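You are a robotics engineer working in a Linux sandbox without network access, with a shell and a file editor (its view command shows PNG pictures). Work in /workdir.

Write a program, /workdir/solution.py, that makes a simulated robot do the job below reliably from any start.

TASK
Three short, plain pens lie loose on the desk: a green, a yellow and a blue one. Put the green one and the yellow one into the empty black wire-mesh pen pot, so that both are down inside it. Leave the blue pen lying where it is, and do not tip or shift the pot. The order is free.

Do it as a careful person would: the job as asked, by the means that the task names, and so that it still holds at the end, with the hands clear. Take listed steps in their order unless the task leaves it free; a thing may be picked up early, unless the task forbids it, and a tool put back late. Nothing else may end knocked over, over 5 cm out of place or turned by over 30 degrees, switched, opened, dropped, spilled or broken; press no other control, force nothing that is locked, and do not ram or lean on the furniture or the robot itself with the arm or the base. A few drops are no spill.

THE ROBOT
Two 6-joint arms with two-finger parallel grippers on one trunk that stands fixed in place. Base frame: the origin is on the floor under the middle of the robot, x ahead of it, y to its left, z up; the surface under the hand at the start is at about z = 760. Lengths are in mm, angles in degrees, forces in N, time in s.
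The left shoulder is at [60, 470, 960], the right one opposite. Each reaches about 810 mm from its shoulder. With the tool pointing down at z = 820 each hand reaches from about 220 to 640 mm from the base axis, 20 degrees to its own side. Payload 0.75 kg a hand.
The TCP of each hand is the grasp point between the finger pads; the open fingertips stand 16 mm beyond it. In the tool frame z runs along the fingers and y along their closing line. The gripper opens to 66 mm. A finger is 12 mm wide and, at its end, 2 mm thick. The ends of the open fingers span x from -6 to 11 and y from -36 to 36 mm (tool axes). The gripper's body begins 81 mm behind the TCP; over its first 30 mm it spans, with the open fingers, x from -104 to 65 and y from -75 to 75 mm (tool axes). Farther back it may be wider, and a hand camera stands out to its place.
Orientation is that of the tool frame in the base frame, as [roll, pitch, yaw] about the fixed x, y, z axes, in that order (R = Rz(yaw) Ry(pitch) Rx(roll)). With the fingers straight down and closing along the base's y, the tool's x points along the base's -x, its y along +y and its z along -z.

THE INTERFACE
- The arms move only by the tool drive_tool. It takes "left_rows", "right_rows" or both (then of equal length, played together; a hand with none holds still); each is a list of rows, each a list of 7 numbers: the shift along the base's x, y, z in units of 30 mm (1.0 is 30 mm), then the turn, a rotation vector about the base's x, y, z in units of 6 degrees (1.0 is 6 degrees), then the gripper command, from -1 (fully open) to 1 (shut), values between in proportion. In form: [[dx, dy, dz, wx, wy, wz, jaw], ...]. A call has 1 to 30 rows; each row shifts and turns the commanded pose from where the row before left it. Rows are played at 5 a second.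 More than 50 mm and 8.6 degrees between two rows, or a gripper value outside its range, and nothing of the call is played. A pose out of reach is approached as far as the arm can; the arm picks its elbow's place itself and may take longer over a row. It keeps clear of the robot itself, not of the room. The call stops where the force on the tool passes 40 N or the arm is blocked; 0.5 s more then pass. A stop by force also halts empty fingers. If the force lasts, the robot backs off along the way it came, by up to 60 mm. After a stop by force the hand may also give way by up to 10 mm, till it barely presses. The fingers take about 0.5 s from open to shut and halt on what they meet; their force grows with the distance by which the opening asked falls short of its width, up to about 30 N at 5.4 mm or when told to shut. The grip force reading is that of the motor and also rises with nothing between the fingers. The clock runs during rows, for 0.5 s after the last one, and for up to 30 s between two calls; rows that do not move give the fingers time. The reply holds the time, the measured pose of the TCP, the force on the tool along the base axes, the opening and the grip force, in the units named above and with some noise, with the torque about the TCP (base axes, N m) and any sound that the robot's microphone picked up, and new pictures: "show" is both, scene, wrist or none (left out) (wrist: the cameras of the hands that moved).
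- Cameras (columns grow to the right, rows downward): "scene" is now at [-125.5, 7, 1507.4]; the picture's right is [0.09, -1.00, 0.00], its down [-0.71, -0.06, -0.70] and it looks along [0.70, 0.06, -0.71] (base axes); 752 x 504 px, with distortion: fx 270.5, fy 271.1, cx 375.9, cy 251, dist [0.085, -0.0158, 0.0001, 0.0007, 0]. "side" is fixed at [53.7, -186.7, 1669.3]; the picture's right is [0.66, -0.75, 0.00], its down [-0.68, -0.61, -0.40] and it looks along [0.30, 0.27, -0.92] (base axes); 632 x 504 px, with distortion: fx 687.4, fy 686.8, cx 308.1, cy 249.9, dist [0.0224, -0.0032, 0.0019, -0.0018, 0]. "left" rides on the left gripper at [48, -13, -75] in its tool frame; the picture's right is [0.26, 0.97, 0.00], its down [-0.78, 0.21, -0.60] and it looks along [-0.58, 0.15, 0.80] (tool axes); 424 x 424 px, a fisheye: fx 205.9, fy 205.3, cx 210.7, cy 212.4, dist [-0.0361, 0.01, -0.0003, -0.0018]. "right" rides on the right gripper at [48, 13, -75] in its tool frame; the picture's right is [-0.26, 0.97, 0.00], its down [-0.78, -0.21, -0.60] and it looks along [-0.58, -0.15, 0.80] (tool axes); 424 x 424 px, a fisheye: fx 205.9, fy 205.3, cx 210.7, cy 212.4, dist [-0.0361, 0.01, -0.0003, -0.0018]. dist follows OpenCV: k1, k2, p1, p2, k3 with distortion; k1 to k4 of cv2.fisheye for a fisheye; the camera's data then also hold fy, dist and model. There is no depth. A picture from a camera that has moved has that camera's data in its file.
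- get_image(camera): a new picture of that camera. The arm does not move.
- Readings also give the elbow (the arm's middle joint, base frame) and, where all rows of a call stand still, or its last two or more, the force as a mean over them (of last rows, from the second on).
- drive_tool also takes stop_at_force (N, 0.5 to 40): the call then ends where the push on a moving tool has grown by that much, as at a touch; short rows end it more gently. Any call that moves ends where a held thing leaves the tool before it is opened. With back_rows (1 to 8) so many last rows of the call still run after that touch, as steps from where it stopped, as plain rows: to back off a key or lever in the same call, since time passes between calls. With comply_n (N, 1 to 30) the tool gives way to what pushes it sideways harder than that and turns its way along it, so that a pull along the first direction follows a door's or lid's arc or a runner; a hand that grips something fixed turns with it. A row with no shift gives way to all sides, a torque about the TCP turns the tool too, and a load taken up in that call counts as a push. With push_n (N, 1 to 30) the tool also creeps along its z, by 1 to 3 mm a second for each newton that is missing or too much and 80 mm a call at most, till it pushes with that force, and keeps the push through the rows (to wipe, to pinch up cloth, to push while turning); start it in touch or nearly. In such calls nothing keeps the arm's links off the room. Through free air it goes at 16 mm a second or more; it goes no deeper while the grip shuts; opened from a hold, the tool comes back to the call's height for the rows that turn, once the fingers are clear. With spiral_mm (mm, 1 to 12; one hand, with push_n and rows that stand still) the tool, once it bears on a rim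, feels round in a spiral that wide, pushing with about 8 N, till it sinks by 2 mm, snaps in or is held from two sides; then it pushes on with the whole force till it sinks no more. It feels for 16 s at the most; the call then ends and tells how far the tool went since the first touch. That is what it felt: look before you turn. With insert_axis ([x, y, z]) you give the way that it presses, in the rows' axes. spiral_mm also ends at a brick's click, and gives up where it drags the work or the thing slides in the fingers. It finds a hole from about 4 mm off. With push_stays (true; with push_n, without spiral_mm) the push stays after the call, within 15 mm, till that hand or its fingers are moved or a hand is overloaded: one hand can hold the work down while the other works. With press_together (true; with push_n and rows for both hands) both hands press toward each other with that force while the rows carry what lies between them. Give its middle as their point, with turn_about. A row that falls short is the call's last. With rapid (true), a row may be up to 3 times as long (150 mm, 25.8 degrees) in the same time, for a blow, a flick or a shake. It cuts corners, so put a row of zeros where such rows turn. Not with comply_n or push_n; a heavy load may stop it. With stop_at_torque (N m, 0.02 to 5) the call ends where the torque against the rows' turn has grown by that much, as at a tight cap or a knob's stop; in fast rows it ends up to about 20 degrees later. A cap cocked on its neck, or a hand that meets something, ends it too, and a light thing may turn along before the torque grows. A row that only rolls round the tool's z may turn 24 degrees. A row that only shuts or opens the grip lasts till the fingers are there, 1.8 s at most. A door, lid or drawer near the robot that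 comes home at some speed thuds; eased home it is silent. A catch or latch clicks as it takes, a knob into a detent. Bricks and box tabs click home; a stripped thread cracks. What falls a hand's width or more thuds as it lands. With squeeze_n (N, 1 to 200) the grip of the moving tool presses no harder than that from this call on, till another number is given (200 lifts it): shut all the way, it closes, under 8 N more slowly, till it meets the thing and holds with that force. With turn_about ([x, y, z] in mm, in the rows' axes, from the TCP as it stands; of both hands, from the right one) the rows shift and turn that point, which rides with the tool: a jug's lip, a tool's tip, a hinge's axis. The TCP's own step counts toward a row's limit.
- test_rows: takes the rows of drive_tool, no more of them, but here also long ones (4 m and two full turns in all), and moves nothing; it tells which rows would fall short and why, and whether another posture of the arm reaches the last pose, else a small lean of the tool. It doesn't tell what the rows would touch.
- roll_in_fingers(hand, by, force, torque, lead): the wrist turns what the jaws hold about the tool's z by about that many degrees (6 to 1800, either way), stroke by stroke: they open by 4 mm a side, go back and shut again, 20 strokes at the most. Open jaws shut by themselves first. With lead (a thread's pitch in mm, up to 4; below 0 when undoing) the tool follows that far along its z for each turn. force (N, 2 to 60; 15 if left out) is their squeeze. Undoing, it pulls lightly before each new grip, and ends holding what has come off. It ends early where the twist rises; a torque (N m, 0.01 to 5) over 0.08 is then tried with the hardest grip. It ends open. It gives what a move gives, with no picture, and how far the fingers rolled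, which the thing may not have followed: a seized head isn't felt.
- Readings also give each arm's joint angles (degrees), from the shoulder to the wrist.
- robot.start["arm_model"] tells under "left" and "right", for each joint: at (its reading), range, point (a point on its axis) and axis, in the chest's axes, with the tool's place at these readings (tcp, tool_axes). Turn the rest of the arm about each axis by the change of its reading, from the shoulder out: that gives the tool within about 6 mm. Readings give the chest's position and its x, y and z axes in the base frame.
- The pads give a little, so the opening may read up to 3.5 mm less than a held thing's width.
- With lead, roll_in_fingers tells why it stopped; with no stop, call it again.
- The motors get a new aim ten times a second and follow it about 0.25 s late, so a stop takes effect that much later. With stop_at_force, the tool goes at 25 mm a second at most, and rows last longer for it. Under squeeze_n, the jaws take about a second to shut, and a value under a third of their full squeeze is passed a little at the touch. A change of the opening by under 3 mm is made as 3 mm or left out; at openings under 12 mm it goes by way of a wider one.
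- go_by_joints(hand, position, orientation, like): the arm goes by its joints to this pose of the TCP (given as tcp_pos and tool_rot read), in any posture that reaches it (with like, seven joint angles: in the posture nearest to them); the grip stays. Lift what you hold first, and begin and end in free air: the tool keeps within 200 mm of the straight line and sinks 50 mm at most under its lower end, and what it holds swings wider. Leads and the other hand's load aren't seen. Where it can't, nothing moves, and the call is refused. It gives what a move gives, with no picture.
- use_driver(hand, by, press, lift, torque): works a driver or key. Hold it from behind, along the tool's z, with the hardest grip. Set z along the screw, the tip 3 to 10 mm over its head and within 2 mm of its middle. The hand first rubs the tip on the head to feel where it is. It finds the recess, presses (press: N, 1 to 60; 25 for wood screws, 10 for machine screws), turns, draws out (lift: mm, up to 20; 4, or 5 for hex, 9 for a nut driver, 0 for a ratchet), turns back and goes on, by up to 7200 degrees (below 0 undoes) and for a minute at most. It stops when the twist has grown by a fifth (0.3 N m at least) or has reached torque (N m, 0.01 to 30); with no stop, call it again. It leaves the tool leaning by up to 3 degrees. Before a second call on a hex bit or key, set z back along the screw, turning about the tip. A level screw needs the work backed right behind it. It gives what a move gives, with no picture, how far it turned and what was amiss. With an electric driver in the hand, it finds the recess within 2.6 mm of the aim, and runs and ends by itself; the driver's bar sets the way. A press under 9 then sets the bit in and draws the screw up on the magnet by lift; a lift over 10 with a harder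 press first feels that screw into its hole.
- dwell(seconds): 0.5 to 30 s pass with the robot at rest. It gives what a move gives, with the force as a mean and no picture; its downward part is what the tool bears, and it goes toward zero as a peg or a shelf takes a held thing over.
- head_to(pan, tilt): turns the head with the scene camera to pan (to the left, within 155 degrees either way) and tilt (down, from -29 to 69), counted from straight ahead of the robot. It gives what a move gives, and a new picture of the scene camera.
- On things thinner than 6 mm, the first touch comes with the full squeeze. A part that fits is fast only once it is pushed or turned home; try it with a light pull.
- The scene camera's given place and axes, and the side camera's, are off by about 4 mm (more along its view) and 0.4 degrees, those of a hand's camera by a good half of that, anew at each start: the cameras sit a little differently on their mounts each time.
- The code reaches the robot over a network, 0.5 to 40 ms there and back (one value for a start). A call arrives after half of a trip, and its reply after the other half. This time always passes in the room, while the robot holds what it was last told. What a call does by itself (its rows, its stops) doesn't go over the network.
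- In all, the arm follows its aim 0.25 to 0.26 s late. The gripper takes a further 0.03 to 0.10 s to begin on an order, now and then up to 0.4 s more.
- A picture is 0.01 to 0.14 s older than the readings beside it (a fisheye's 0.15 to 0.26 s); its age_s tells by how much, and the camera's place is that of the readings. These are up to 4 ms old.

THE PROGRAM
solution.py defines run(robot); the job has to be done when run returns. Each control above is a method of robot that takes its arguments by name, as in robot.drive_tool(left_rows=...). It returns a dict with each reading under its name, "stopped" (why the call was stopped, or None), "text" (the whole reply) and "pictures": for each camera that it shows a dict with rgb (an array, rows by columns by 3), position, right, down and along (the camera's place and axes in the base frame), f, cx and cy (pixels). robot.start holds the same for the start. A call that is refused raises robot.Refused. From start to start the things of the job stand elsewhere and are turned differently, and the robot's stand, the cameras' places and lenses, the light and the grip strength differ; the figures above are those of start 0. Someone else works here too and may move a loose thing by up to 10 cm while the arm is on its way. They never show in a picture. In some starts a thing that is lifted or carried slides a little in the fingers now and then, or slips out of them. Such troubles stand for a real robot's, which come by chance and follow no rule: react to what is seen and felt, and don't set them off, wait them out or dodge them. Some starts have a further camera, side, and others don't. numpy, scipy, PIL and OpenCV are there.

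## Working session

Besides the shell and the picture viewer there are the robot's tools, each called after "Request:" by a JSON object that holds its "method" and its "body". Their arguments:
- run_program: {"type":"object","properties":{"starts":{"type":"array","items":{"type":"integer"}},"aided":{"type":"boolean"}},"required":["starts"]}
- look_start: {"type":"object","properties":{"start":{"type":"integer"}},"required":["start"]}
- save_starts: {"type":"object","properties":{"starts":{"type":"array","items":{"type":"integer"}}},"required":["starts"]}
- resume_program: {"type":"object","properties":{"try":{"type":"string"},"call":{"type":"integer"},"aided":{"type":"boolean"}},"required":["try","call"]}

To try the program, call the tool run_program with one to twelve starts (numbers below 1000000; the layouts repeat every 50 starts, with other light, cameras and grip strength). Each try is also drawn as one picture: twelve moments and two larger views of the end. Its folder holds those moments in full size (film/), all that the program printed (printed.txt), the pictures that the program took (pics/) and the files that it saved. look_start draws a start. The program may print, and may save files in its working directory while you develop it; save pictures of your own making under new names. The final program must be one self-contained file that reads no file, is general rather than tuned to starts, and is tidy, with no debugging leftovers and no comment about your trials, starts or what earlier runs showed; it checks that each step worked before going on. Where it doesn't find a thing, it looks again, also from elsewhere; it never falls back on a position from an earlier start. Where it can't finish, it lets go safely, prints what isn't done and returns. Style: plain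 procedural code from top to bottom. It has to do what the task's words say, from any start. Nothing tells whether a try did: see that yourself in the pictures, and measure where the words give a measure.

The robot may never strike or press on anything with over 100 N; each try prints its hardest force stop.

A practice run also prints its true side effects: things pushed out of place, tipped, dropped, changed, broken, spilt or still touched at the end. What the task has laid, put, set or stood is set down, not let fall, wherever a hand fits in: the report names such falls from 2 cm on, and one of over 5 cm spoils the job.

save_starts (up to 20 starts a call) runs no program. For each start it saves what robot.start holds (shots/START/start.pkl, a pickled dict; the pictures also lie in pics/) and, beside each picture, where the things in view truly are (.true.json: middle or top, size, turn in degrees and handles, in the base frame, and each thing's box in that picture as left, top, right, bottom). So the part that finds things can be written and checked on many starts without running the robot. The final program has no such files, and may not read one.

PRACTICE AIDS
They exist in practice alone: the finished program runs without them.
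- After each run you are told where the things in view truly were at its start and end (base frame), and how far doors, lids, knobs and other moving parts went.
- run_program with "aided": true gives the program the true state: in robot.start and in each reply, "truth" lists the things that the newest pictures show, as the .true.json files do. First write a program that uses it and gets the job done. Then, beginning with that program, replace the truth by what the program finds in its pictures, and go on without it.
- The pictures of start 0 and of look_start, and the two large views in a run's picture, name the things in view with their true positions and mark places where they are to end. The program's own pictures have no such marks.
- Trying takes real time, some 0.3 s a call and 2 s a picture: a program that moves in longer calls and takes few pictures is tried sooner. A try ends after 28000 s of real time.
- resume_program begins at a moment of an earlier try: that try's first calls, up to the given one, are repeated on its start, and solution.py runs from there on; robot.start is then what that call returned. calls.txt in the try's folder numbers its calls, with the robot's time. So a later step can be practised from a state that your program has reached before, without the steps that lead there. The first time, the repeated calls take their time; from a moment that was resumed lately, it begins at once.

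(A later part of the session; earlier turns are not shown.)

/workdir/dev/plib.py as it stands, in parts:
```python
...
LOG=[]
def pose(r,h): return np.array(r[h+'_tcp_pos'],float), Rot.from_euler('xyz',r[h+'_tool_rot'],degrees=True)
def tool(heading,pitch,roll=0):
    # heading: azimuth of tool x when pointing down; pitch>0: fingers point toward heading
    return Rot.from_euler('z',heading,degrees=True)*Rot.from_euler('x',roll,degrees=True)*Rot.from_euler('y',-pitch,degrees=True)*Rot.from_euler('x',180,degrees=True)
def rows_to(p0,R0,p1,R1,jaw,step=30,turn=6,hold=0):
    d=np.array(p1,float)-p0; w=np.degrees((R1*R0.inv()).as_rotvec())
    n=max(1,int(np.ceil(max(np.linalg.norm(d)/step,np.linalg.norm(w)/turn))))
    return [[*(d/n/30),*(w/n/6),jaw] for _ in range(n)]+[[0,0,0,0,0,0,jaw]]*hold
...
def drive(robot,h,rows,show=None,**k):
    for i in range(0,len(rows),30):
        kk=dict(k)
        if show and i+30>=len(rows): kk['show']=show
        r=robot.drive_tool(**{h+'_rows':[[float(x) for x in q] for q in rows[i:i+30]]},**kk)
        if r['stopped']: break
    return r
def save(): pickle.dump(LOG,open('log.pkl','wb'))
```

View /workdir/v/a.png

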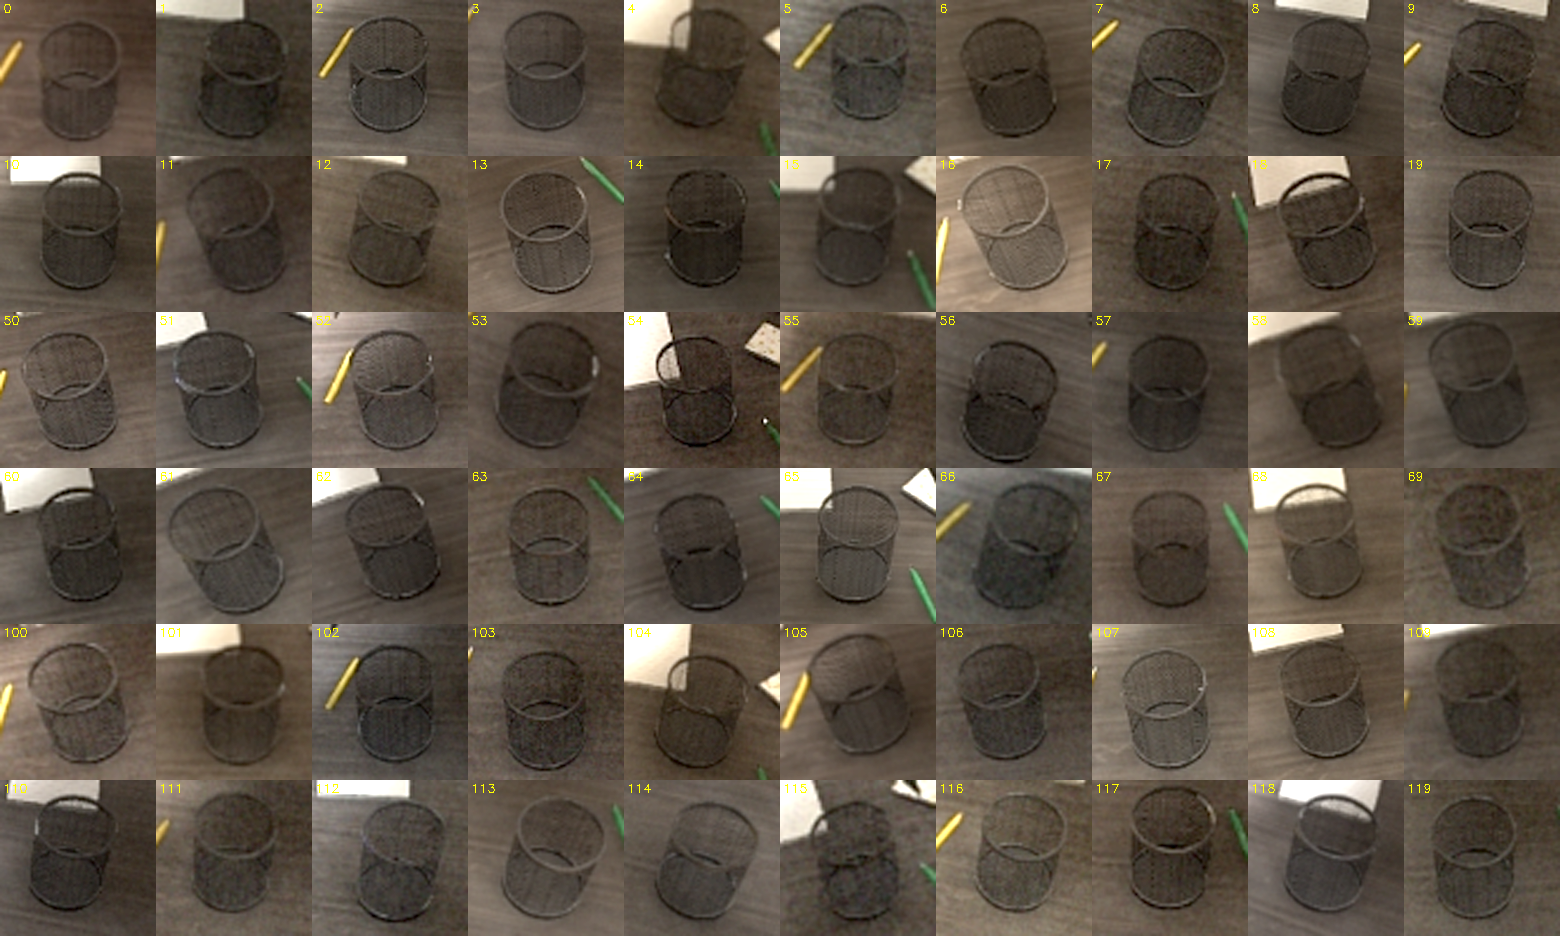

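```bash
cd /workdir; cat > dev/a4.py <<'E'
import sys,os; sys.path.insert(0,'/workdir/dev')
from geo import *
from PIL import Image
ims=[]
for d in ('003_start1','003_start6'):
    L=dict(pickle.load(open(f'runs/{d}/log.pkl','rb')))
    for tag in ('left pot90','left pot40','right pot40'):
        p=L[tag]['pictures'][tag.split()[0]]
        im=cv2.resize(p['rgb'][0:200,110:310],(600,600),interpolation=cv2.INTER_CUBIC)
        im=(255*np.clip(im/130.,0,1)**0.8).astype(np.uint8); ims.append(im)
print(L['left pot40']['truth'][0])
Image.fromarray(np.vstack([np.hstack(ims[i:i+3]) for i in range(0,6,3)])).save('v/a.png')
E
python3 dev/a4.py
```

```text
{'name': 'green mini pen', 'centre': [450.0, -70.0, 763.0], 'size': [7.0, 7.0, 80.0], 'yaw': -70.0, 'tilt': 90, 'foot_top_z': [760.0, 767.0]}
```

View /workdir/v/a.png

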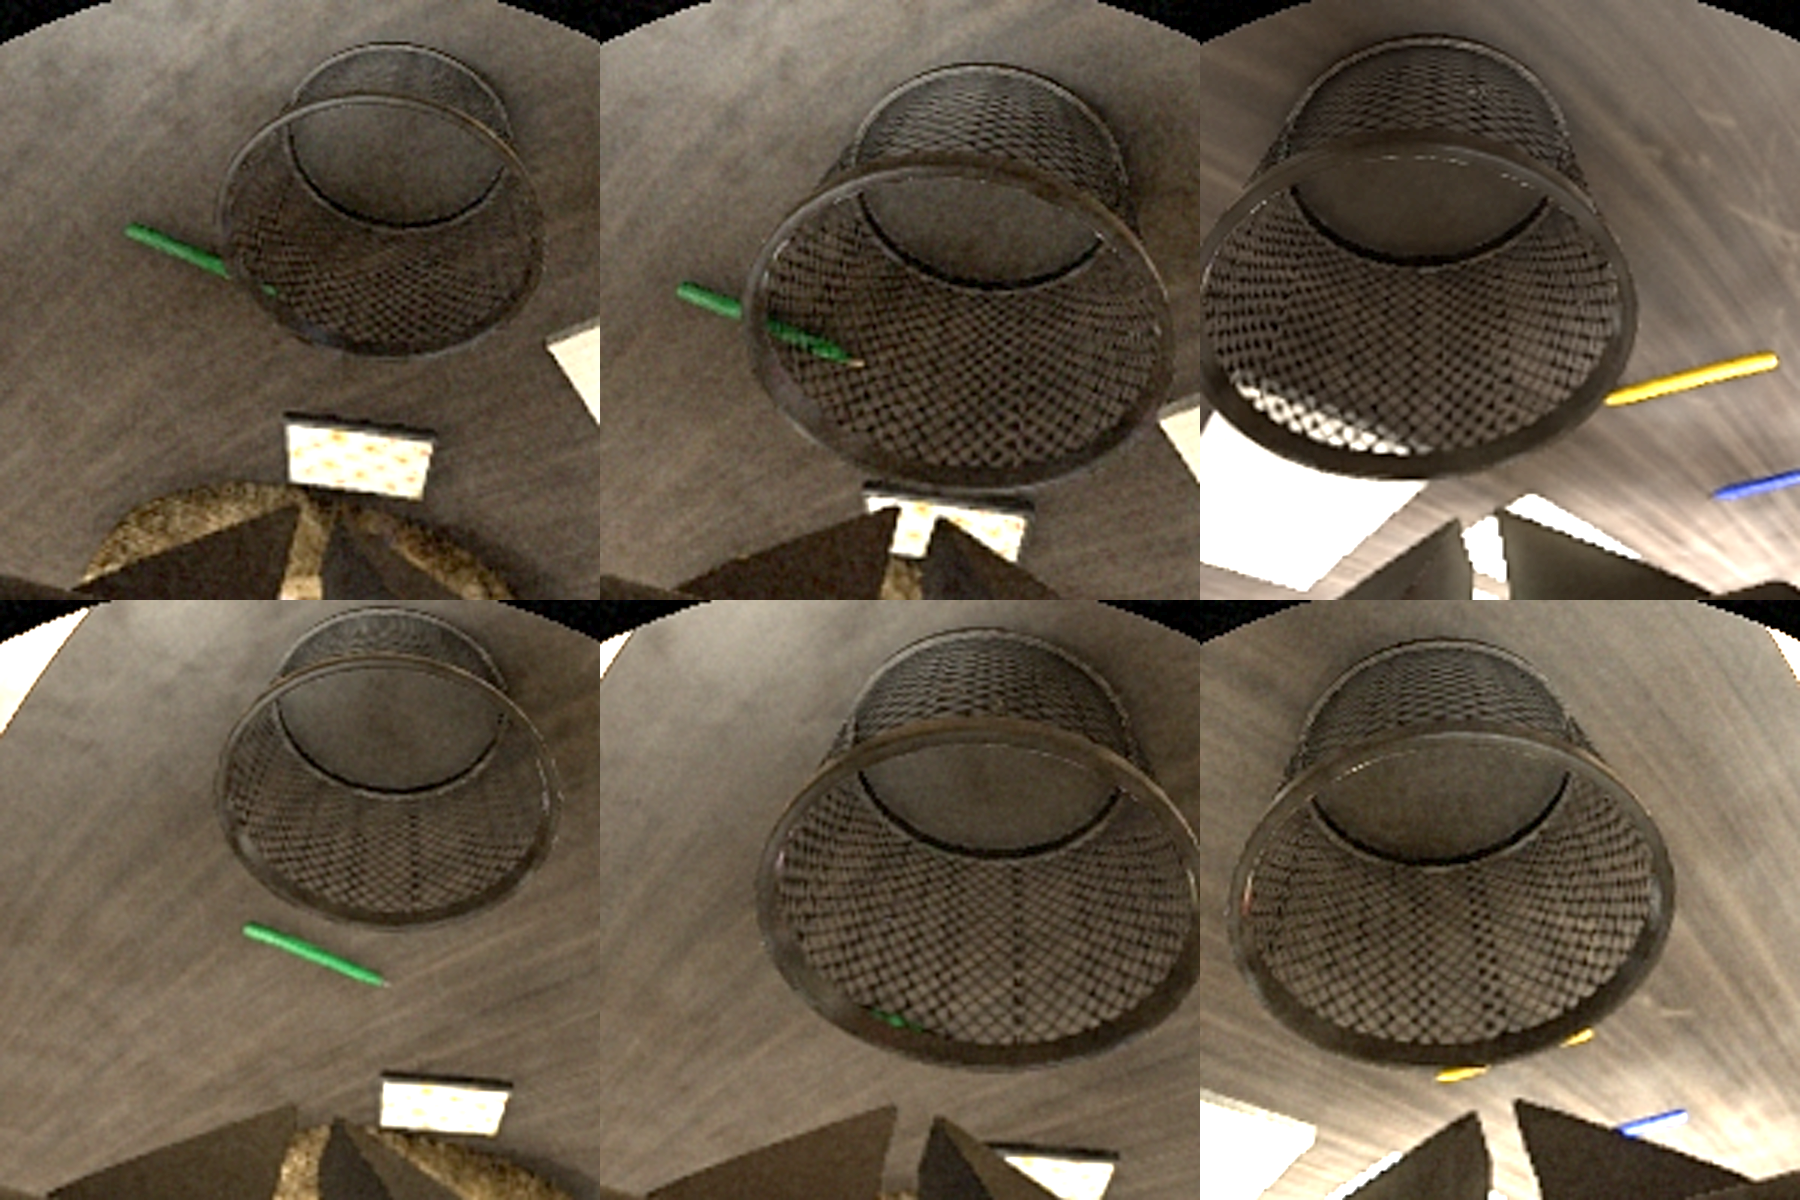

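```bash
mkdir -p /workdir/dev/parts; cd /workdir; cat > dev/parts/10_const.py <<'E'
"""Put the green and the yellow pen into the wire-mesh pen pot.

The fingers fit only a little way into the pot. So each pen is taken by one end
with the hand at a slant, turned to hang down, lowered until its free end is at
the pot's floor, and let go there. The head camera tells roughly where things
are; the camera of the working hand guides every close move.

Lengths are in mm, angles in degrees, places in the base frame unless noted.
"""
import cv2
import numpy as np
from scipy.spatial.transform import Rotation

DESK_Z = 760.0
DESK_AREA = ((220.0, 620.0), (-420.0, 440.0))   # x and y range that is searched
PEN_LENGTH, PEN_RADIUS = 80.0, 3.5
POT_HEIGHT, POT_RADIUS, POT_WIRE = 98.0, 40.0, 2.0   # wire: half the rim's thickness
POT_FLOOR = 3.0
UP = np.array([0.0, 0.0, 1.0])
E
cat > dev/parts/20_cam.py <<'E'


# ---------------------------------------------------------------- cameras

def unit(v):
    return v / (np.linalg.norm(v, axis=-1, keepdims=True) + 1e-12)


def level(angle):
    """The horizontal unit vector with this heading."""
    a = np.radians(angle)
    return np.stack([np.cos(a), np.sin(a), np.zeros_like(a)], axis=-1)


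def heading_of(v):
    return np.degrees(np.arctan2(v[1], v[0]))


def project(cam, points):
    """Pixels of points in a picture."""
    q = (points - cam["position"]) @ np.array([cam["right"], cam["down"], cam["along"]]).T
    x, y, z = q[..., 0], q[..., 1], q[..., 2]
    k = cam.get("dist", np.zeros(5))
    if cam.get("model") == "fisheye":
        r = np.hypot(x, y) + 1e-9
        angle = np.minimum(np.arctan2(r, z), 1.4)
        s = angle * np.polyval([k[3], k[2], k[1], k[0], 1.0], angle ** 2) / r
        a, b = x * s, y * s
    else:
        x, y = x / np.maximum(z, 1.0), y / np.maximum(z, 1.0)
        r2 = np.minimum(x * x + y * y, 3.0)
        s = np.polyval([k[4], k[1], k[0], 1.0], r2)
        a = x * s + 2 * k[2] * x * y + k[3] * (r2 + 2 * x * x)
        b = y * s + 2 * k[3] * x * y + k[2] * (r2 + 2 * y * y)
    return np.stack([cam["cx"] + cam["f"] * a, cam["cy"] + cam.get("fy", cam["f"]) * b], axis=-1)


def sample(cam, image, points):
    """Values of an image at a 2-D array of points; NaN where the camera doesn't see them."""
    uv = project(cam, points).astype(np.float32)
    values = cv2.remap(image, uv, None, cv2.INTER_LINEAR, borderValue=(np.nan,) * 4)
    if cam.get("model") == "fisheye":
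        values[np.hypot(uv[..., 0] - cam["cx"], uv[..., 1] - cam["cy"]) > 0.495 * len(image)] = np.nan
    return values


def desk_grid(area, step, z):
    (x0, x1), (y0, y1) = area
    x, y = np.meshgrid(np.arange(x0, x1, step), np.arange(y0, y1, step), indexing="ij")
    return np.stack([x, y, np.full_like(x, z)], axis=-1)


def around(point, reach):
    return (point[0] - reach, point[0] + reach), (point[1] - reach, point[1] + reach)
E
cat > dev/parts/30_pot.py <<'E'


# ---------------------------------------------------------------- seeing the pot

def pot_scores(cam, shade, rims, axes, gap):
    """How well pots with these rim centres and axes fit a picture of log brightness.

    The pot is darker than what lies behind it all along its outline, and a dark
    line runs round the far side of its floor. gap is in pixels.
    """
    rims, axes = rims[:, None], axes[:, None]
    ring, top, foot = POT_RADIUS - POT_WIRE, -POT_WIRE, POT_WIRE - POT_HEIGHT
    view = cam["position"] - rims
    toward = view - np.sum(view * axes, axis=-1, keepdims=True) * axes
    side = np.arccos(np.minimum(ring / (np.linalg.norm(toward, axis=-1, keepdims=True) + 1e-6), 1.0))
    toward = unit(toward)
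    across = np.cross(axes, toward)

    def spread(n):
        return np.linspace(-1.0, 1.0, 2 * n + 1)[None, 1::2, None]

    def probe(angle, height, radius, offsets, upright=False):
        out = np.cos(angle) * toward + np.sin(angle) * across
        points = rims + height * axes + radius * out
        sight = points - cam["position"]
        normal = unit(np.cross(axes if upright else np.cross(axes, out), sight))
        normal *= np.sign(np.sum(normal * out, axis=-1, keepdims=True))
        pixel = np.linalg.norm(sight, axis=-1, keepdims=True) / cam["f"]
        return [sample(cam, shade, points + (mm + px * pixel) * normal) for mm, px in offsets]

    edge = [(POT_WIRE, gap), (POT_WIRE, -gap)]
    wall = [(0.0, gap), (0.0, -gap)]
    heights = (top + foot) / 2 + 0.4 * POT_HEIGHT * spread(5)
    outline = [probe(np.pi + (np.pi - side) * spread(30), top, ring, edge),
               probe(side * spread(12), foot, ring, edge),
               probe(side, heights, ring, wall, True),
               probe(-side, heights, ring, wall, True)]
    contrast = [outer - inner for outer, inner in outline]
    outer, line, inner = probe(np.pi + spread(10), foot, ring - POT_WIRE,
                               [(0.0, gap + 1), (0.0, 0.0), (0.0, -gap - 1)])
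    contrast.append(np.minimum(outer, inner) - line)
    return np.nan_to_num(np.tanh(np.hstack(contrast) / 0.12)).mean(axis=1)


def shade_of(cam, gap):
    grey = cam["rgb"].astype(np.float32).mean(axis=2)
    return cv2.GaussianBlur(np.log(grey + 8.0), (0, 0), 0.55 * gap)


def search_pot(cam, area):
    """The rim's centre that fits best for an upright pot on the desk, and its score."""
    rims = desk_grid(area, 5.0, DESK_Z + POT_HEIGHT).reshape(-1, 3)
    distance = np.linalg.norm(rims.mean(axis=0) - cam["position"])
    gap = float(np.clip(4.0 * cam["f"] / distance, 1.3, 4.0))
    shade = shade_of(cam, gap)
    scores = np.concatenate([pot_scores(cam, shade, part, np.tile(UP, (len(part), 1)), gap)
                             for part in np.array_split(rims, len(rims) // 2000 + 1)])
    return rims[scores.argmax()], scores.max()


def fit_pot(cam, rim, axis, spread):
    """Refine the rim's centre and the pot's axis in a close picture; also gives the score."""
    random = np.random.default_rng(0)
    mean = np.r_[rim, axis[:2] / axis[2]]
    cover = np.diag(np.square([spread, spread, spread, 0.05, 0.05]))
    for gap in (3.0, 2.0, 1.2):
        shade = shade_of(cam, gap)
        cover += np.diag(np.square([0.5 * gap, 0.5 * gap, 0.8 * gap, 0.01 * gap, 0.01 * gap]))
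        for _ in range(5):
            tries = random.multivariate_normal(mean, cover, 400)
            scores = pot_scores(cam, shade, tries[:, :3], unit(np.c_[tries[:, 3:], np.ones(400)]), gap)
            best = tries[np.argsort(-scores)[:30]]
            mean, cover = best.mean(axis=0), 0.3 * cover + np.cov(best.T)
    return mean[:3], unit(np.r_[mean[3:], 1.0]), scores.max()
E
cat > dev/load.py <<'E'
import glob
for _f in sorted(glob.glob('/workdir/dev/parts/*.py')): exec(compile(open(_f).read(),_f,'exec'))
import pickle,json,os,sys,time
from PIL import Image
def truth(s):
    T={}
    for f in glob.glob(f'/workdir/shots/{s}/pics/*.true.json'):
        for t in json.load(open(f))['things']: T[t['name']]=t
    return T
def start(s): return pickle.load(open(f'/workdir/shots/{s}/start.pkl','rb'))
SHOTS=sorted(int(x) for x in os.listdir('/workdir/shots'))
np.set_printoptions(precision=1,suppress=True,linewidth=200)
def draw_pot(im,cam,rim,axis,k=1,off=(0,0),col=(255,0,0)):
    a=unit(np.cross(axis,[0,1,0])); b=np.cross(axis,a); t=np.linspace(0,2*np.pi,40)[:,None]
    for h in (-2,-96):
        for u in project(cam,rim+h*axis+38*(np.cos(t)*a+np.sin(t)*b)):
            cv2.circle(im,(int((u[0]-off[0]+.5)*k),int((u[1]-off[1]+.5)*k)),1,col,-1)
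E
cat > dev/t_pot.py <<'E'
exec(open('/workdir/dev/load.py').read())
res=[]
for s in SHOTS:
    cam=start(s)['pictures']['scene']; c=np.array(truth(s)['pen pot']['centre'])
    t=time.time()
    rims=desk_grid(DESK_AREA,5.,858).reshape(-1,3); gap=float(np.clip(4*cam['f']/850,1.3,4)); sh=shade_of(cam,gap)
    sc=pot_scores(cam,sh,rims,np.tile(UP,(len(rims),1)),gap)
    d=np.linalg.norm(rims[:,:2]-c[:2],axis=1); i=np.argmax(np.where(d<25,sc,-9)); j=np.argmax(np.where(d>25,sc,-9))
    res.append([s,sc[i]*100,sc[j]*100,*(rims[i,:2]-c[:2]),*rims[j,:2],time.time()-t])
res=np.array(res); print(res[np.argsort(res[:,1]-res[:,2])][:10]); print(res.mean(0),res.std(0),res.min(0),res.max(0),sep='\n')
ims=[]
for d in ('003_start1','003_start6'):
    L=dict(pickle.load(open(f'runs/{d}/log.pkl','rb')))
    c=np.array([t for t in L['start']['truth'] if t['name']=='pen pot'][0]['centre'])+[0,0,49]
    for h in ('left','right'):
      for z in (160,120,90,60,40):
        cam=L[f'{h} pot{z}']['pictures'][h]; t=time.time()
        r0,s0=search_pot(cam,around(c,60)); r,a,s=fit_pot(cam,r0,UP,6.)
        print(d,h,z,r0-c,round(s0,2),r-c,np.degrees(a[:2]),round(s,2),round(time.time()-t,2))
        if z in(90,40):
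            im=cv2.resize(cam['rgb'][0:200,110:310],(400,400),interpolation=cv2.INTER_CUBIC); im=(255*np.clip(im/130.,0,1)**0.8).astype(np.uint8)
            draw_pot(im,cam,r,a,2,(110,0)); ims.append(im)
Image.fromarray(np.vstack([np.hstack(ims[i:i+4]) for i in range(0,8,4)])).save('v/a.png')
E
python3 dev/t_pot.py
```

```text
[[  53.    63.4   68.7    7.     7.   405.    75.     0.3]
 [   3.    69.9   64.8   17.     2.   410.    75.     0.3]
 [ 119.    65.7   59.5    1.     8.   615.  -320.     0.3]
 [   5.    77.6   70.6   21.    -4.   425.    95.     0.3]
 [ 113.    58.5   50.8    0.    -5.   470.   395.     0.3]
 [  60.    66.5   58.4    1.    -4.   615.  -330.     0.3]
 [ 117.    53.3   44.9   13.     5.   485.    10.     0.3]
 [  55.    64.2   54.     1.     6.   445.   110.     0.3]
 [ 114.    76.7   66.4   -2.    -1.   610.  -350.     0.3]
 [  10.    68.4   56.9    6.     1.   615.  -350.     0.3]]
[ 59.5  70.4  52.1   2.1   1.3 490.2  77.8   0.3]
[ 41.2   6.1   6.1   7.4   5.1 103.4 245.8   0. ]
[   0.    53.3   41.5  -13.   -11.   245.  -350.     0.3]
[119.   82.5  70.6  21.   14.  615.  435.    0.3]
003_start1 left 160 [10.  0.  0.] 0.63 [ 1.9  3.1 -0.4] [-5.2  2.2] 0.79 0.15
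003_start1 left 120 [5. 0. 0.] 0.66 [ 1.   3.  -1.5] [-4.4  2.5] 0.82 0.12
003_start1 left 90 [5. 0. 0.] 0.75 [ 4.3 -1.3 -5.1] [-2.7  1.2] 0.77 0.13
003_start1 left 60 [5. 0. 0.] 0.61 [-0.5  2.3 -1.7] [-4.6  3.1] 0.74 0.12
003_start1 left 40 [5. 0. 0.] 0.66 [-2.5 14.2  9.1] [-2.4  6.2] 0.68 0.12
003_start1 right 160 [-10.   5.   0.] 0.73 [-10.   -2.4   2.3] [ 1.3 -4.3] 0.87 0.12
003_start1 right 120 [-10.   0.   0.] 0.58 [-7.2 -4.6  1.9] [ 1.6 -4.2] 0.78 0.12
003_start1 right 90 [-5.  0.  0.] 0.76 [-4.1 -5.9  0.6] [ 1.3 -4.1] 0.85 0.12
003_start1 right 60 [ 0. -5.  0.] 0.77 [-0.2 -7.9  0.6] [ 1.6 -4.1] 0.89 0.12
003_start1 right 40 [ 0. -5.  0.] 0.82 [ 0.8 -9.2 -0.3] [ 0.5 -4.4] 0.84 0.13
003_start6 left 160 [-5.  5.  0.] 0.66 [-8.1  6.2  1.5] [0.5 1.2] 0.83 0.12
003_start6 left 120 [-5.  5.  0.] 0.65 [-6.2  5.2 -1. ] [0.3 0.9] 0.79 0.13
003_start6 left 90 [-5.  5.  0.] 0.74 [-5.2  5.4 -1.8] [0.1 1.2] 0.8 0.12
003_start6 left 60 [-5.  5.  0.] 0.81 [-5.1  9.1 -1.3] [-0.7  2.7] 0.84 0.13
003_start6 left 40 [0. 5. 0.] 0.82 [-4.   9.3 -0.9] [-0.9  2.9] 0.86 0.12
003_start6 right 160 [-5.  0.  0.] 0.8 [-6.8 -5.3  3.7] [ 0.4 -2.4] 0.91 0.13
003_start6 right 120 [-5.  0.  0.] 0.92 [-4.9 -5.   1. ] [ 0.3 -2.4] 0.93 0.13
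003_start6 right 90 [-5.  0.  0.] 0.92 [-4.2 -5.1  0.6] [ 0.  -2.5] 0.92 0.12
003_start6 right 60 [-5.  0.  0.] 0.91 [-3.7 -5.5  0. ] [-0.3 -3.1] 0.92 0.13
003_start6 right 40 [0. 0. 0.] 0.92 [-3.1 -4.8 -0.8] [-0.7 -3. ] 0.91 0.13
```

View /workdir/v/a.png

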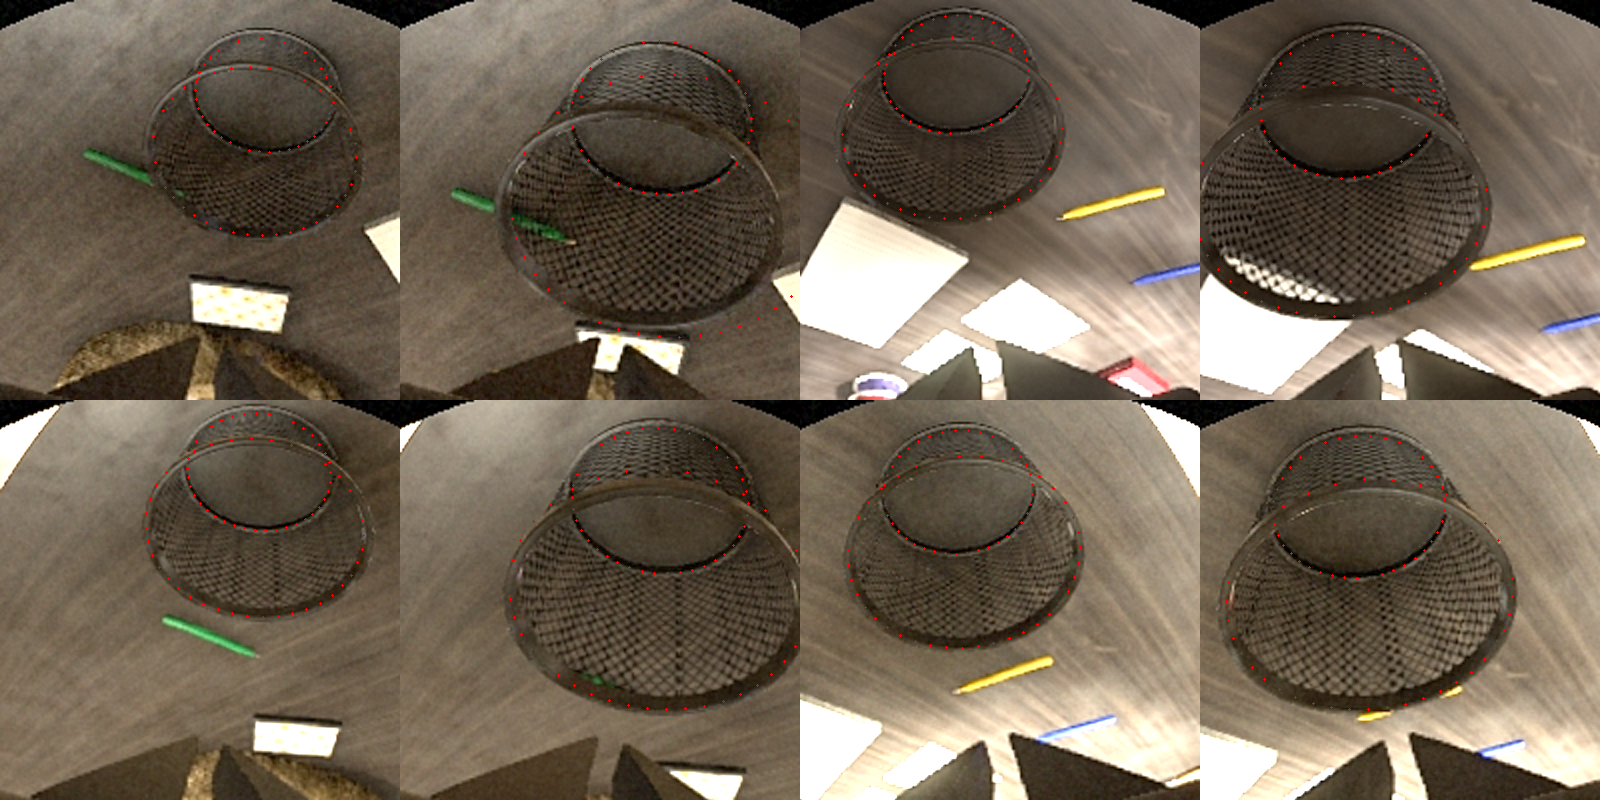

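```bash
cd /workdir; cat > dev/parts/25_pen.py <<'E'


# ---------------------------------------------------------------- seeing a pen

def colour_map(cam, colour):
    """How strongly each pixel has this pen's colour, whatever the light: about 0 to 1."""
    rgb = cv2.GaussianBlur(cam["rgb"].astype(np.float32), (0, 0), 0.6)
    bright = rgb.mean(axis=2)
    plain = (bright > 25) & (bright < 200) & (np.ptp(rgb, axis=2) < 0.6 * bright)
    if plain.any():
        rgb /= np.median(rgb[plain] / bright[plain][:, None], axis=0)
    r, g, b = rgb[..., 0], rgb[..., 1], rgb[..., 2]
    excess = {"green": g - np.maximum(r, 0.7 * b + 0.3 * r),
              "yellow": np.minimum(r, g) - b - 0.5 * np.maximum(g - r, 0.0),
              "blue": b - np.maximum(r, g)}[colour]
    return np.maximum(excess, 0.0) / (rgb.max(axis=2) + 25.0)


def search_pen(cam, tint, area, z):
    """The middle, heading and score of the best pen-shaped streak of colour in an area."""
    step, margin = 2.0, 60.0
    (x0, x1), (y0, y1) = area
    grid = desk_grid(((x0 - margin, x1 + margin), (y0 - margin, y1 + margin)), step, z)
    top = np.nan_to_num(sample(cam, tint, grid))
    x, y = np.meshgrid(*[np.arange(-margin, margin + 1, step)] * 2, indexing="ij")
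    inside = np.s_[int(margin / step):-int(margin / step), int(margin / step):-int(margin / step)]
    best = (grid[0, 0], 0.0, -1.0)
    for angle in np.arange(0.0, 180.0, 6.0):
        c, s, _ = level(angle)
        along, across = x * c + y * s, y * c - x * s

        def mean(a0, a1, b0, b1):
            box = ((along >= a0) & (along <= a1) & (across >= b0) & (across <= b1)).astype(np.float32)
            return cv2.filter2D(top, -1, box / box.sum())[inside]

        body = np.minimum(mean(-34, 0, -2.5, 2.5), mean(0, 34, -2.5, 2.5))
        beside = np.maximum(mean(-40, 40, 9, 20), mean(-40, 40, -20, -9))
        beyond = np.maximum(mean(48, 60, -3, 3), mean(-60, -48, -3, 3))
        score = body - 2 * beside - beyond
        if score.max() > best[2]:
            best = (grid[inside].reshape(-1, 3)[score.argmax()], angle, float(score.max()))
    return best


def trace_pen(cam, tint, middle, angle):
    """The two ends of the coloured streak near a rough middle and heading, or None."""
    along, across = np.arange(-70.0, 70.1, 0.5), np.arange(-9.0, 9.1, 0.5)
    for _ in range(3):
        d, n = level(angle), level(angle + 90.0)
        strip = np.nan_to_num(sample(cam, tint, middle + along[:, None, None] * d + across[:, None] * n))
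        core = cv2.blur(strip[:, np.abs(across) <= 4].max(axis=1)[:, None], (1, 3))[:, 0]
        strength = np.median(core[np.abs(along) < 30])
        on = cv2.morphologyEx((core > 0.5 * strength).astype(np.uint8)[:, None], cv2.MORPH_CLOSE, np.ones((17, 1)))
        count, runs = cv2.connectedComponents(on)
        if count < 2 or strength <= 0:
            return None
        run = runs[:, 0] == 1 + np.argmax(np.bincount(runs[:, 0])[1:])
        weight = np.maximum(strip[run] - 0.4 * strength, 0.0) + 1e-6
        slope, offset = np.polyfit(along[run], weight @ across / weight.sum(axis=1), 1, w=np.sqrt(weight.sum(axis=1)))
        ends = np.array([middle + a * d + (offset + slope * a) * n for a in along[run][[0, -1]]])
        middle, angle = ends.mean(axis=0), heading_of(ends[1] - ends[0])
    return ends
E
cat > dev/t_pen.py <<'E'
exec(open('/workdir/dev/load.py').read())
for colour in ('green','yellow','blue'):
  res=[]
  for s in SHOTS:
    cam=start(s)['pictures']['scene']; T=truth(s)[colour+' mini pen']; c=np.array(T['centre']); t=time.time()
    tint=colour_map(cam,colour)
    m,a,sc=search_pen(cam,tint,DESK_AREA,763.5); e=trace_pen(cam,tint,m,a)
    t2=tint.copy(); cv2.circle(t2,tuple(np.round(project(cam,m)).astype(int).tolist()),int(cam['f']/18),0,-1)
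    m2,a2,sc2=search_pen(cam,t2,DESK_AREA,763.5)
    d=e[1]-e[0]
    res.append([s,sc*100,sc2*100,*(e.mean(0)-c)[:2],(heading_of(d)-T['yaw'])%180-90,np.linalg.norm(d),*m2[:2],time.time()-t])
  res=np.array(res); print(colour); print(res[np.argsort(res[:,1]-res[:,2])][:4]); print(res.mean(0),res.min(0),res.max(0),sep='\n')
for d in ('003_start1','003_start6'):
    L=dict(pickle.load(open(f'runs/{d}/log.pkl','rb')))
    for h,colour in (('left','yellow'),('right','green')):
      T=[t for t in L['start']['truth'] if t['name']==colour+' mini pen'][0]; c=np.array(T['centre'])
      for z in ('tilt','z150','z110','z80','z50','z35'):
        cam=L[f'{h} {z}']['pictures'][h]; tint=colour_map(cam,colour)
        m,a,sc=search_pen(cam,tint,around(c,60),763.5); e=trace_pen(cam,tint,m,a); e=e[np.argsort(e[:,0])]; dd=e[1]-e[0]
        print(d,h,z,round(sc,2),e[0]-(c-40*level(T['yaw']+90)),round((heading_of(dd)-T['yaw'])%180-90,1),round(np.linalg.norm(dd),1))
E
python3 dev/t_pen.py
```

```text
green
[[   0.    20.5    4.3   -5.2   -1.9   -0.2   71.   618.  -330.     2.3]
 [  69.    21.6    4.5   -5.9    0.    -0.7   73.   616.  -330.     1.6]
 [ 115.    20.9    3.5   -6.7   -1.    -1.4   73.   608.  -330.     1.7]
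 [  60.    19.2    0.9   -2.2   -4.1   -1.1   67.   618.  -278.     1.6]]
[ 59.5  25.3   1.7  -1.8  -0.5  -0.5  73.6 550.9   6.2   1.7]
[   0.    19.2    0.3  -19.1  -10.2   -1.4   67.   220.  -348.     1.6]
[119.   31.    7.6  20.5  14.3   0.4  77.  618.  438.    2.3]
yellow
[[ 101.    12.6    7.8   -9.4   -6.5   -0.4   78.   614.    68.     1.6]
 [  16.     9.4    3.     1.8   -0.6    0.7   82.   296.   402.     1.6]
 [   1.    21.9   12.8   -0.5   -3.8   -0.1   81.   616.   146.     1.7]
 [  57.    18.5    9.1   -7.2    4.4   -0.2   76.5  618.  -336.     1.7]]
[ 59.5  24.7   3.8  -0.9   2.    0.4  78.5 488.9 259.6   1.6]
[   0.     9.4    0.   -18.5   -8.6   -0.4   71.   232.  -336.     1.6]
[119.   34.8  12.8  17.9  15.6   2.   85.  618.  432.    1.7]
blue
[[  56.    15.3    2.3  -17.8    2.6    0.4   79.5  556.   -26.     1.7]
 [  53.    21.5    7.9    1.6    8.     1.2   79.   612.  -300.     1.7]
 [ 118.    29.     9.4    1.5    0.9    1.    78.5  616.  -306.     1.6]
 [ 107.    33.    12.2  -15.5    3.5    0.1   75.   600.  -350.     1.6]]
[  59.5   36.     4.6   -1.1    2.4    0.4   77.   579.7 -128.5    1.6]
[   0.    15.3    0.3  -17.8   -9.3   -0.7   74.   396.  -416.     1.6]
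[119.   46.   13.1  17.8  16.    1.5  80.5 618.  438.    2.1]
003_start1 left tilt 0.41 [4.7 1.6 0.5] -1.9 75.0
003_start1 left z150 0.42 [ 3.3 -0.1  0.5] -2.0 73.0
003_start1 left z110 0.42 [ 1.7 -1.4  0.5] -2.2 74.0
003_start1 left z80 0.44 [ 1.3 -2.1  0.5] -2.5 73.0Traceback (most recent call last):
  File "/workdir/dev/t_pen.py", line 18, in <module>
    cam=L[f'{h} {z}']['pictures'][h]; tint=colour_map(cam,colour)
        ~~~~~~~~~~~~~~~~~~~~~~~~~^^^
KeyError: 'left'
```

```bash
cd /workdir; cat > dev/parts/40_shape.py <<'E'


# ---------------------------------------------------------------- the hand's shape and reach

PINCH = np.array([0.0, 0.0, 13.0])   # tool frame: where the fingertips hold a pen


def tool_rotation(heading, tilt, roll=0.0):
    """The hand's camera on the heading's side, the fingers tilted toward it, then rolled about it."""
    return Rotation.from_euler("ZXY", [heading, roll, -tilt], degrees=True) * Rotation.from_euler("x", np.pi)


def hand_points(opening):
    """Points on the fingers, the rail and the cameras, in the tool frame, from the pinch."""
    back = np.arange(0.0, 92.0, 3.0)
    middle = np.interp(back, [0, 65], [3.4, 0.0])
    wide = np.interp(back, [0, 20, 62, 75], [6, 12.5, 30, 24])
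    thick = opening / 2 + np.interp(back, [0, 20, 40, 55], [2, 13, 23, 28])
    points = [np.c_[middle + a * wide, b * thick, 16.0 - back] for a in (-1, 0, 1) for b in (-1, 0, 1)]
    for low, high in (([-30, -72, -112], [30, 72, -81]),
                      ([36, -24, -88], [65, 24, -66]),
                      ([-104, -25, -125], [-40, 25, -81])):
        edges = [np.linspace(a, b, int((b - a) / 14) + 2) for a, b in zip(low, high)]
        points.append(np.stack(np.meshgrid(*edges), axis=-1).reshape(-1, 3))
    return np.vstack(points) - PINCH


def new_arm(start, hand):
    """What the program keeps about one arm."""
    model = start["arm_model"][hand]
    shoulder, elbow, wrist = np.array(model["point"])[[1, 3, 5]]
    return {"hand": hand,
            "shoulder": shoulder + start["chest position"],
            "links": np.linalg.norm([elbow - shoulder, wrist - elbow, model["tcp"] - wrist], axis=1),
            "lead": np.zeros(6),
            "lean": Rotation.identity(),
            "jaw": -1.0,
            "reading": start}


def joints_for(arm, pinch, rotation):
    """Bearing, upper arm's slope from upright, elbow's bend and the three wrist angles."""
    upper, fore, hand = arm["links"]
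    wrist = pinch - rotation.apply(PINCH + [0.0, 0.0, hand]) - arm["shoulder"]
    bend = np.arccos(np.clip((wrist @ wrist - upper ** 2 - fore ** 2) / (2 * upper * fore), -1.0, 1.0))
    bearing = np.arctan2(wrist[1], wrist[0])
    slope = np.arctan2(np.hypot(*wrist[:2]), wrist[2]) - np.arctan2(fore * np.sin(bend), upper + fore * np.cos(bend))
    forearm = Rotation.from_euler("ZY", [bearing, slope + bend])
    return np.degrees([bearing, slope, bend, *(forearm.inv() * rotation).as_euler("ZYZ")])


def pose_for(arm, joints):
    upper, fore, hand = arm["links"]
    first = Rotation.from_euler("ZY", joints[:2], degrees=True)
    second = first * Rotation.from_euler("Y", joints[2], degrees=True)
    rotation = second * Rotation.from_euler("ZYZ", joints[3:], degrees=True)
    wrist = arm["shoulder"] + first.apply(upper * UP) + second.apply(fore * UP)
    return wrist + rotation.apply(PINCH + [0.0, 0.0, hand]), rotation


def in_reach(arm, pinch, rotation):
    joints = joints_for(arm, pinch, rotation)
    return bool(np.all(joints > [-120, -20, 24, -100, 10, -168]) and np.all(joints < [120, 76, 150, 100, 120, 168]))
E
cat > dev/t_ins.py <<'E'
exec(open('/workdir/dev/load.py').read())
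L=pickle.load(open('runs/003_start1/log.pkl','rb')); st=start(1)
for tag,r in L[1::16]:
    h=tag.split()[0]; arm=new_arm(st,h); R=Rotation.from_euler('xyz',r[h+'_tool_rot'],degrees=True); p=r[h+'_tcp_pos']+R.apply(PINCH)
    q=joints_for(arm,p,R); print(tag,q,r[h+'_joint angles'],pose_for(arm,q)[0]-p)
H=hand_points(14.)
for beta,ell in ((55,68),(50,68),(60,68),(55,60),(70,68)):
  print('beta',beta,ell)
  d=np.array([np.sin(np.radians(beta)),0,np.cos(np.radians(beta))])
  pen=np.linspace(ell-80,ell,12)[:,None]*d
  for margin in (6,8,10,12):
    o=[]
    for al in range(15,60,5):
        R=tool_rotation(0,-al); best=(999,0)
        for u in range(-26,16,1):
            P=R.apply(H)+[u,0,0]; Q=R.apply(pen)+[u,0,0]
            if np.abs(Q[:,0]).max()+3.5+margin>36: continue
            dr=np.abs(np.hypot(P[:,0],P[:,1])-38); m=dr<margin+2
            z=np.max(856+np.sqrt((margin+2)**2-dr[m]**2)-P[m,2])
            best=min(best,(round(z+Q[-1,2]-763),u))
        o.append(f'a{al}:{best[0]}@{best[1]}')
    print('  margin',margin,*o)
E
python3 dev/t_ins.py
```

```text
left above [-47.8  30.5  64.9   0.   84.6 -47.7] [47.7, 19.3, 0.0, 76.1, 0.0, 84.6, 47.6] [ 0.  0. -0.]
left z65 [-55.   33.6 102.6  39.3  27.8 112.6] [55.0, 22.4, 0.0, 113.9, -39.5, 27.8, -112.5] [ 0. -0.  0.]
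left y4 [-54.6  36.3 104.1  45.7  24.  105.5] [54.5, 25.2, 0.0, 115.2, -45.8, 24.0, -105.5] [ 0. -0.  0.]
right z110 [  54.9   26.5  100.2  -31.7   33.5 -121.3] [54.9, 15.3, 0.0, 111.4, -31.6, 33.6, -121.4] [ 0.  0. -0.]
right z40 [  54.8   35.7  102.8  -45.3   24.2 -106.1] [54.8, 24.5, 0.0, 114.0, -45.2, 24.2, -106.2] [0. 0. 0.]
right pot120 [52.6 36.1 63.8  1.4 50.  -1.4] [52.6, 25.0, 0.0, 74.8, 1.5, 50.1, -1.6] [0. 0. 0.]
beta 55 68
  margin 6 a15:25@-18 a20:18@-18 a25:17@-20 a30:18@-21 a35:19@-22 a40:21@-23 a45:23@-24 a50:26@-24 a55:29@-26
  margin 8 a15:999@0 a20:21@-16 a25:21@-18 a30:21@-19 a35:22@-20 a40:24@-21 a45:26@-22 a50:28@-23 a55:32@-24
  margin 10 a15:999@0 a20:999@0 a25:24@-16 a30:24@-17 a35:25@-18 a40:26@-19 a45:28@-20 a50:31@-21 a55:34@-22
  margin 12 a15:999@0 a20:999@0 a25:28@-14 a30:28@-15 a35:28@-16 a40:29@-17 a45:31@-18 a50:33@-19 a55:36@-20
beta 50 68
  margin 6 a15:15@-14 a20:14@-18 a25:14@-21 a30:15@-22 a35:17@-23 a40:19@-24 a45:22@-24 a50:26@-24 a55:30@-20
  margin 8 a15:22@-15 a20:18@-17 a25:18@-19 a30:18@-20 a35:20@-21 a40:22@-22 a45:25@-22 a50:28@-23 a55:33@-18
  margin 10 a15:999@0 a20:21@-15 a25:21@-17 a30:22@-18 a35:23@-19 a40:25@-20 a45:28@-20 a50:31@-22 a55:35@-16
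  margin 12 a15:999@0 a20:25@-14 a25:25@-15 a30:25@-16 a35:26@-17 a40:28@-18 a45:30@-19 a50:33@-20 a55:38@-14
beta 60 68
  margin 6 a15:999@0 a20:21@-18 a25:21@-19 a30:21@-20 a35:21@-21 a40:23@-22 a45:24@-23 a50:27@-24 a55:30@-25
  margin 8 a15:999@0 a20:999@0 a25:24@-17 a30:24@-18 a35:25@-19 a40:26@-20 a45:27@-21 a50:29@-22 a55:32@-23
  margin 10 a15:999@0 a20:999@0 a25:999@0 a30:28@-16 a35:28@-17 a40:29@-18 a45:30@-19 a50:32@-20 a55:34@-21
  margin 12 a15:999@0 a20:999@0 a25:999@0 a30:31@-14 a35:31@-15 a40:31@-16 a45:33@-17 a50:34@-18 a55:37@-19
beta 55 60
  margin 6 a15:26@-13 a20:25@-15 a25:26@-16 a30:26@-18 a35:27@-19 a40:29@-21 a45:31@-23 a50:34@-24 a55:37@-26
  margin 8 a15:999@0 a20:29@-13 a25:29@-14 a30:30@-16 a35:31@-17 a40:32@-19 a45:34@-21 a50:36@-22 a55:40@-24
  margin 10 a15:999@0 a20:999@0 a25:33@-12 a30:33@-14 a35:34@-15 a40:35@-17 a45:36@-19 a50:39@-20 a55:42@-22
  margin 12 a15:999@0 a20:999@0 a25:37@-10 a30:36@-12 a35:37@-13 a40:38@-15 a45:39@-17 a50:42@-18 a55:44@-20
beta 70 68
  margin 6 a15:999@0 a20:999@0 a25:999@0 a30:28@-18 a35:28@-19 a40:28@-20 a45:29@-21 a50:30@-22 a55:32@-23
  margin 8 a15:999@0 a20:999@0 a25:999@0 a30:999@0 a35:31@-17 a40:31@-18 a45:32@-19 a50:33@-20 a55:34@-21
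  margin 10 a15:999@0 a20:999@0 a25:999@0 a30:999@0 a35:999@0 a40:34@-16 a45:34@-17 a50:35@-18 a55:37@-19
  margin 12 a15:999@0 a20:999@0 a25:999@0 a30:999@0 a35:999@0 a40:37@-14 a45:37@-15 a50:38@-16 a55:39@-17
```

```bash
cd /workdir; cat > dev/p3.py <<'E'
def run(robot):
    r=robot.start
    p,R=pose(r,'left'); r=drive(robot,'left',rows_to(p,R,[340,30,1030],tool(250,0),.576,hold=2))
    p2,R2=pose(r,'right'); r=drive(robot,'right',rows_to(p2,R2,[327,-88,1012],tool(-90,-55),-1,hold=2),show='wrist'); LOG.append(('look',r))
    for k in range(11):
        r=drive(robot,'left',[[0,0,0,0,0,-15/18,.576]]*3+[[0,0,0,0,0,0,.576]]*2); LOG.append(('turn',r))
        LOG.append(('img',robot.get_image(camera='right')))
    save()
E
cat dev/plib.py dev/p3.py > solution.py
```

```text
(no output)
```

Request:
{"method": "run_program", "body": {"starts": [6]}}

```text
start 6: the program ran to its end; ended at 25 s after 24 calls; force stops 0; side effects: none; picture: runs/006_start6/film.png
truly, at the start (base frame, mm): green mini pen middle [450.0, -70.0, 763.0], turned -70.0 degrees; pen pot middle [368.0, 43.0, 809.0], turned -163.0 degrees; yellow mini pen middle [450.0, 170.0, 763.0], turned -110.0 degrees; blue mini pen middle [450.0, 270.0, 763.0], turned -110.0 degrees
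truly, at the end (base frame, mm): green mini pen middle [450.0, -70.0, 763.0], turned -70.0 degrees; pen pot middle [368.0, 43.0, 809.0], turned -163.0 degrees; yellow mini pen middle [450.0, 170.0, 763.0], turned -110.0 degrees; floral pocket mirror middle [591.0, -95.0, 765.0], turned -130.0 degrees; blue mini pen middle [450.0, 270.0, 763.0], turned -110.0 degrees; grey floral bag clip lever middle [620.0, -182.0, 781.0], turned to -0.0 degrees (shut 0.0, open 20.0); lemon print bag clip lever middle [627.0, -218.0, 781.0], turned to -0.0 degrees (shut 0.0, open 20.0); order pad middle [635.0, 90.0, 764.0], turned -86.0 degrees; cream note card middle [590.0, 240.0, 761.0], turned -90.0 degrees; pink flower magnet middle [688.0, -152.0, 783.0], turned -90.0 degrees; yellow flower magnet middle [686.0, -176.0, 783.0], turned -90.0 degrees
truly, parts that move: grey floral bag clip lever turns from 0 (shut) to 20 (open) degrees: -0 at the start, -0 to -0 on the way, -0 at the end; lemon print bag clip lever turns from 0 (shut) to 20 (open) degrees: -0 at the start, -0 to -0 on the way, -0 at the end
```

```bash
cd /workdir; cat > dev/a5.py <<'E'
import sys; sys.path.insert(0,'/workdir/dev')
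from geo import *
from plib import pose
from PIL import Image
L=pickle.load(open('runs/006_start6/log.pkl','rb'))
ims=[];last=None
for tag,r in L:
    if 'left_tcp_pos' in r: last=r
    if 'right' in r.get('pictures',{}):
        p=r['pictures']['right']; t,R=pose(last,'left'); M=R.as_matrix()
        v=t-p['position']; z=M[:,2]; u=np.cross(z,v); u/=np.linalg.norm(u)
        s=3.0
        A,B=np.meshgrid(np.arange(-70,70,1/s),np.arange(-90,35,1/s))
        uv=project(p,t+A[...,None]*u+B[...,None]*z).astype(np.float32)
        im=cv2.remap(p['rgb'],uv[...,0],uv[...,1],cv2.INTER_CUBIC); g=im[...,0].astype(float)
        m=(g<95).astype(np.uint8); n,lab=cv2.connectedComponents(m); k=np.bincount(lab[60:200,150:270].ravel(),minlength=n)[1:].argmax()+1; m=lab==k
        tip=np.where(m[:,120:300].any(1))[0].max(); w=[]
        for d in (2,5,10,15,20,25,30,35,40,50,60):
            x=np.where(m[tip-int(d*s)])[0]; w.append((x.max()-x.min()+1)/s/2)
        ut=u@M; print(round(np.degrees(np.arctan2(ut[1],ut[0]))),round(np.linalg.norm(v)),'tipz',round(tip/s-90,1),np.round(w,1),last['left_grip_width'])
        im=(255*(im/255.)**0.55).astype(np.uint8); ims.append(im)
Image.fromarray(np.vstack([np.hstack(ims[i:i+4]) for i in (0,4,8)])).save('v/a.png')
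E
python3 dev/a5.py
```

```text
-104 213 tipz 12.0 [10.5 11.2 14.2 16.8 19.2 22.2 24.5 26.8 29.5 34.2 37.5] 13.9
-118 211 tipz 10.3 [11.  12.3 14.8 17.5 20.2 22.8 25.5 27.7 30.5 36.  40.3] 13.9
-133 211 tipz 13.0 [10.3 11.7 14.2 16.8 19.7 21.8 24.5 27.2 29.5 34.8 40.2] 13.9
-148 211 tipz 13.0 [ 9.2 10.5 12.7 15.  17.3 19.7 22.  24.3 26.8 31.3 37.5] 13.9
-164 211 tipz 12.7 [ 7.7  8.5 10.3 12.  14.  15.8 17.5 19.7 21.3 25.7 31.5] 13.9
-179 211 tipz 12.7 [ 6.   7.   8.3 10.  11.5 12.8 14.7 15.8 17.5 20.5 24. ] 13.9
166 210 tipz 12.0 [ 8.2  9.2 10.8 13.  15.  16.5 18.8 21.5 23.3 27.3 29.2] 13.9
151 210 tipz 12.3 [ 9.5 10.7 13.  15.5 18.  20.5 22.8 25.5 27.7 32.5 36.7] 13.9
136 210 tipz 12.0 [10.5 12.2 14.7 17.3 19.8 22.3 25.2 27.8 30.7 35.5 40. ] 13.9
121 211 tipz 12.0 [10.5 12.5 15.  17.5 20.2 22.8 25.7 28.2 30.7 36.  40.5] 13.9
106 211 tipz 11.3 [10.2 11.8 14.3 17.2 19.5 21.8 24.3 27.  29.7 34.2 37.2] 13.9
91 211 tipz 11.3 [ 9.8 11.2 13.3 15.3 17.7 19.8 22.2 24.5 26.8 31.5 35.2] 13.9
```

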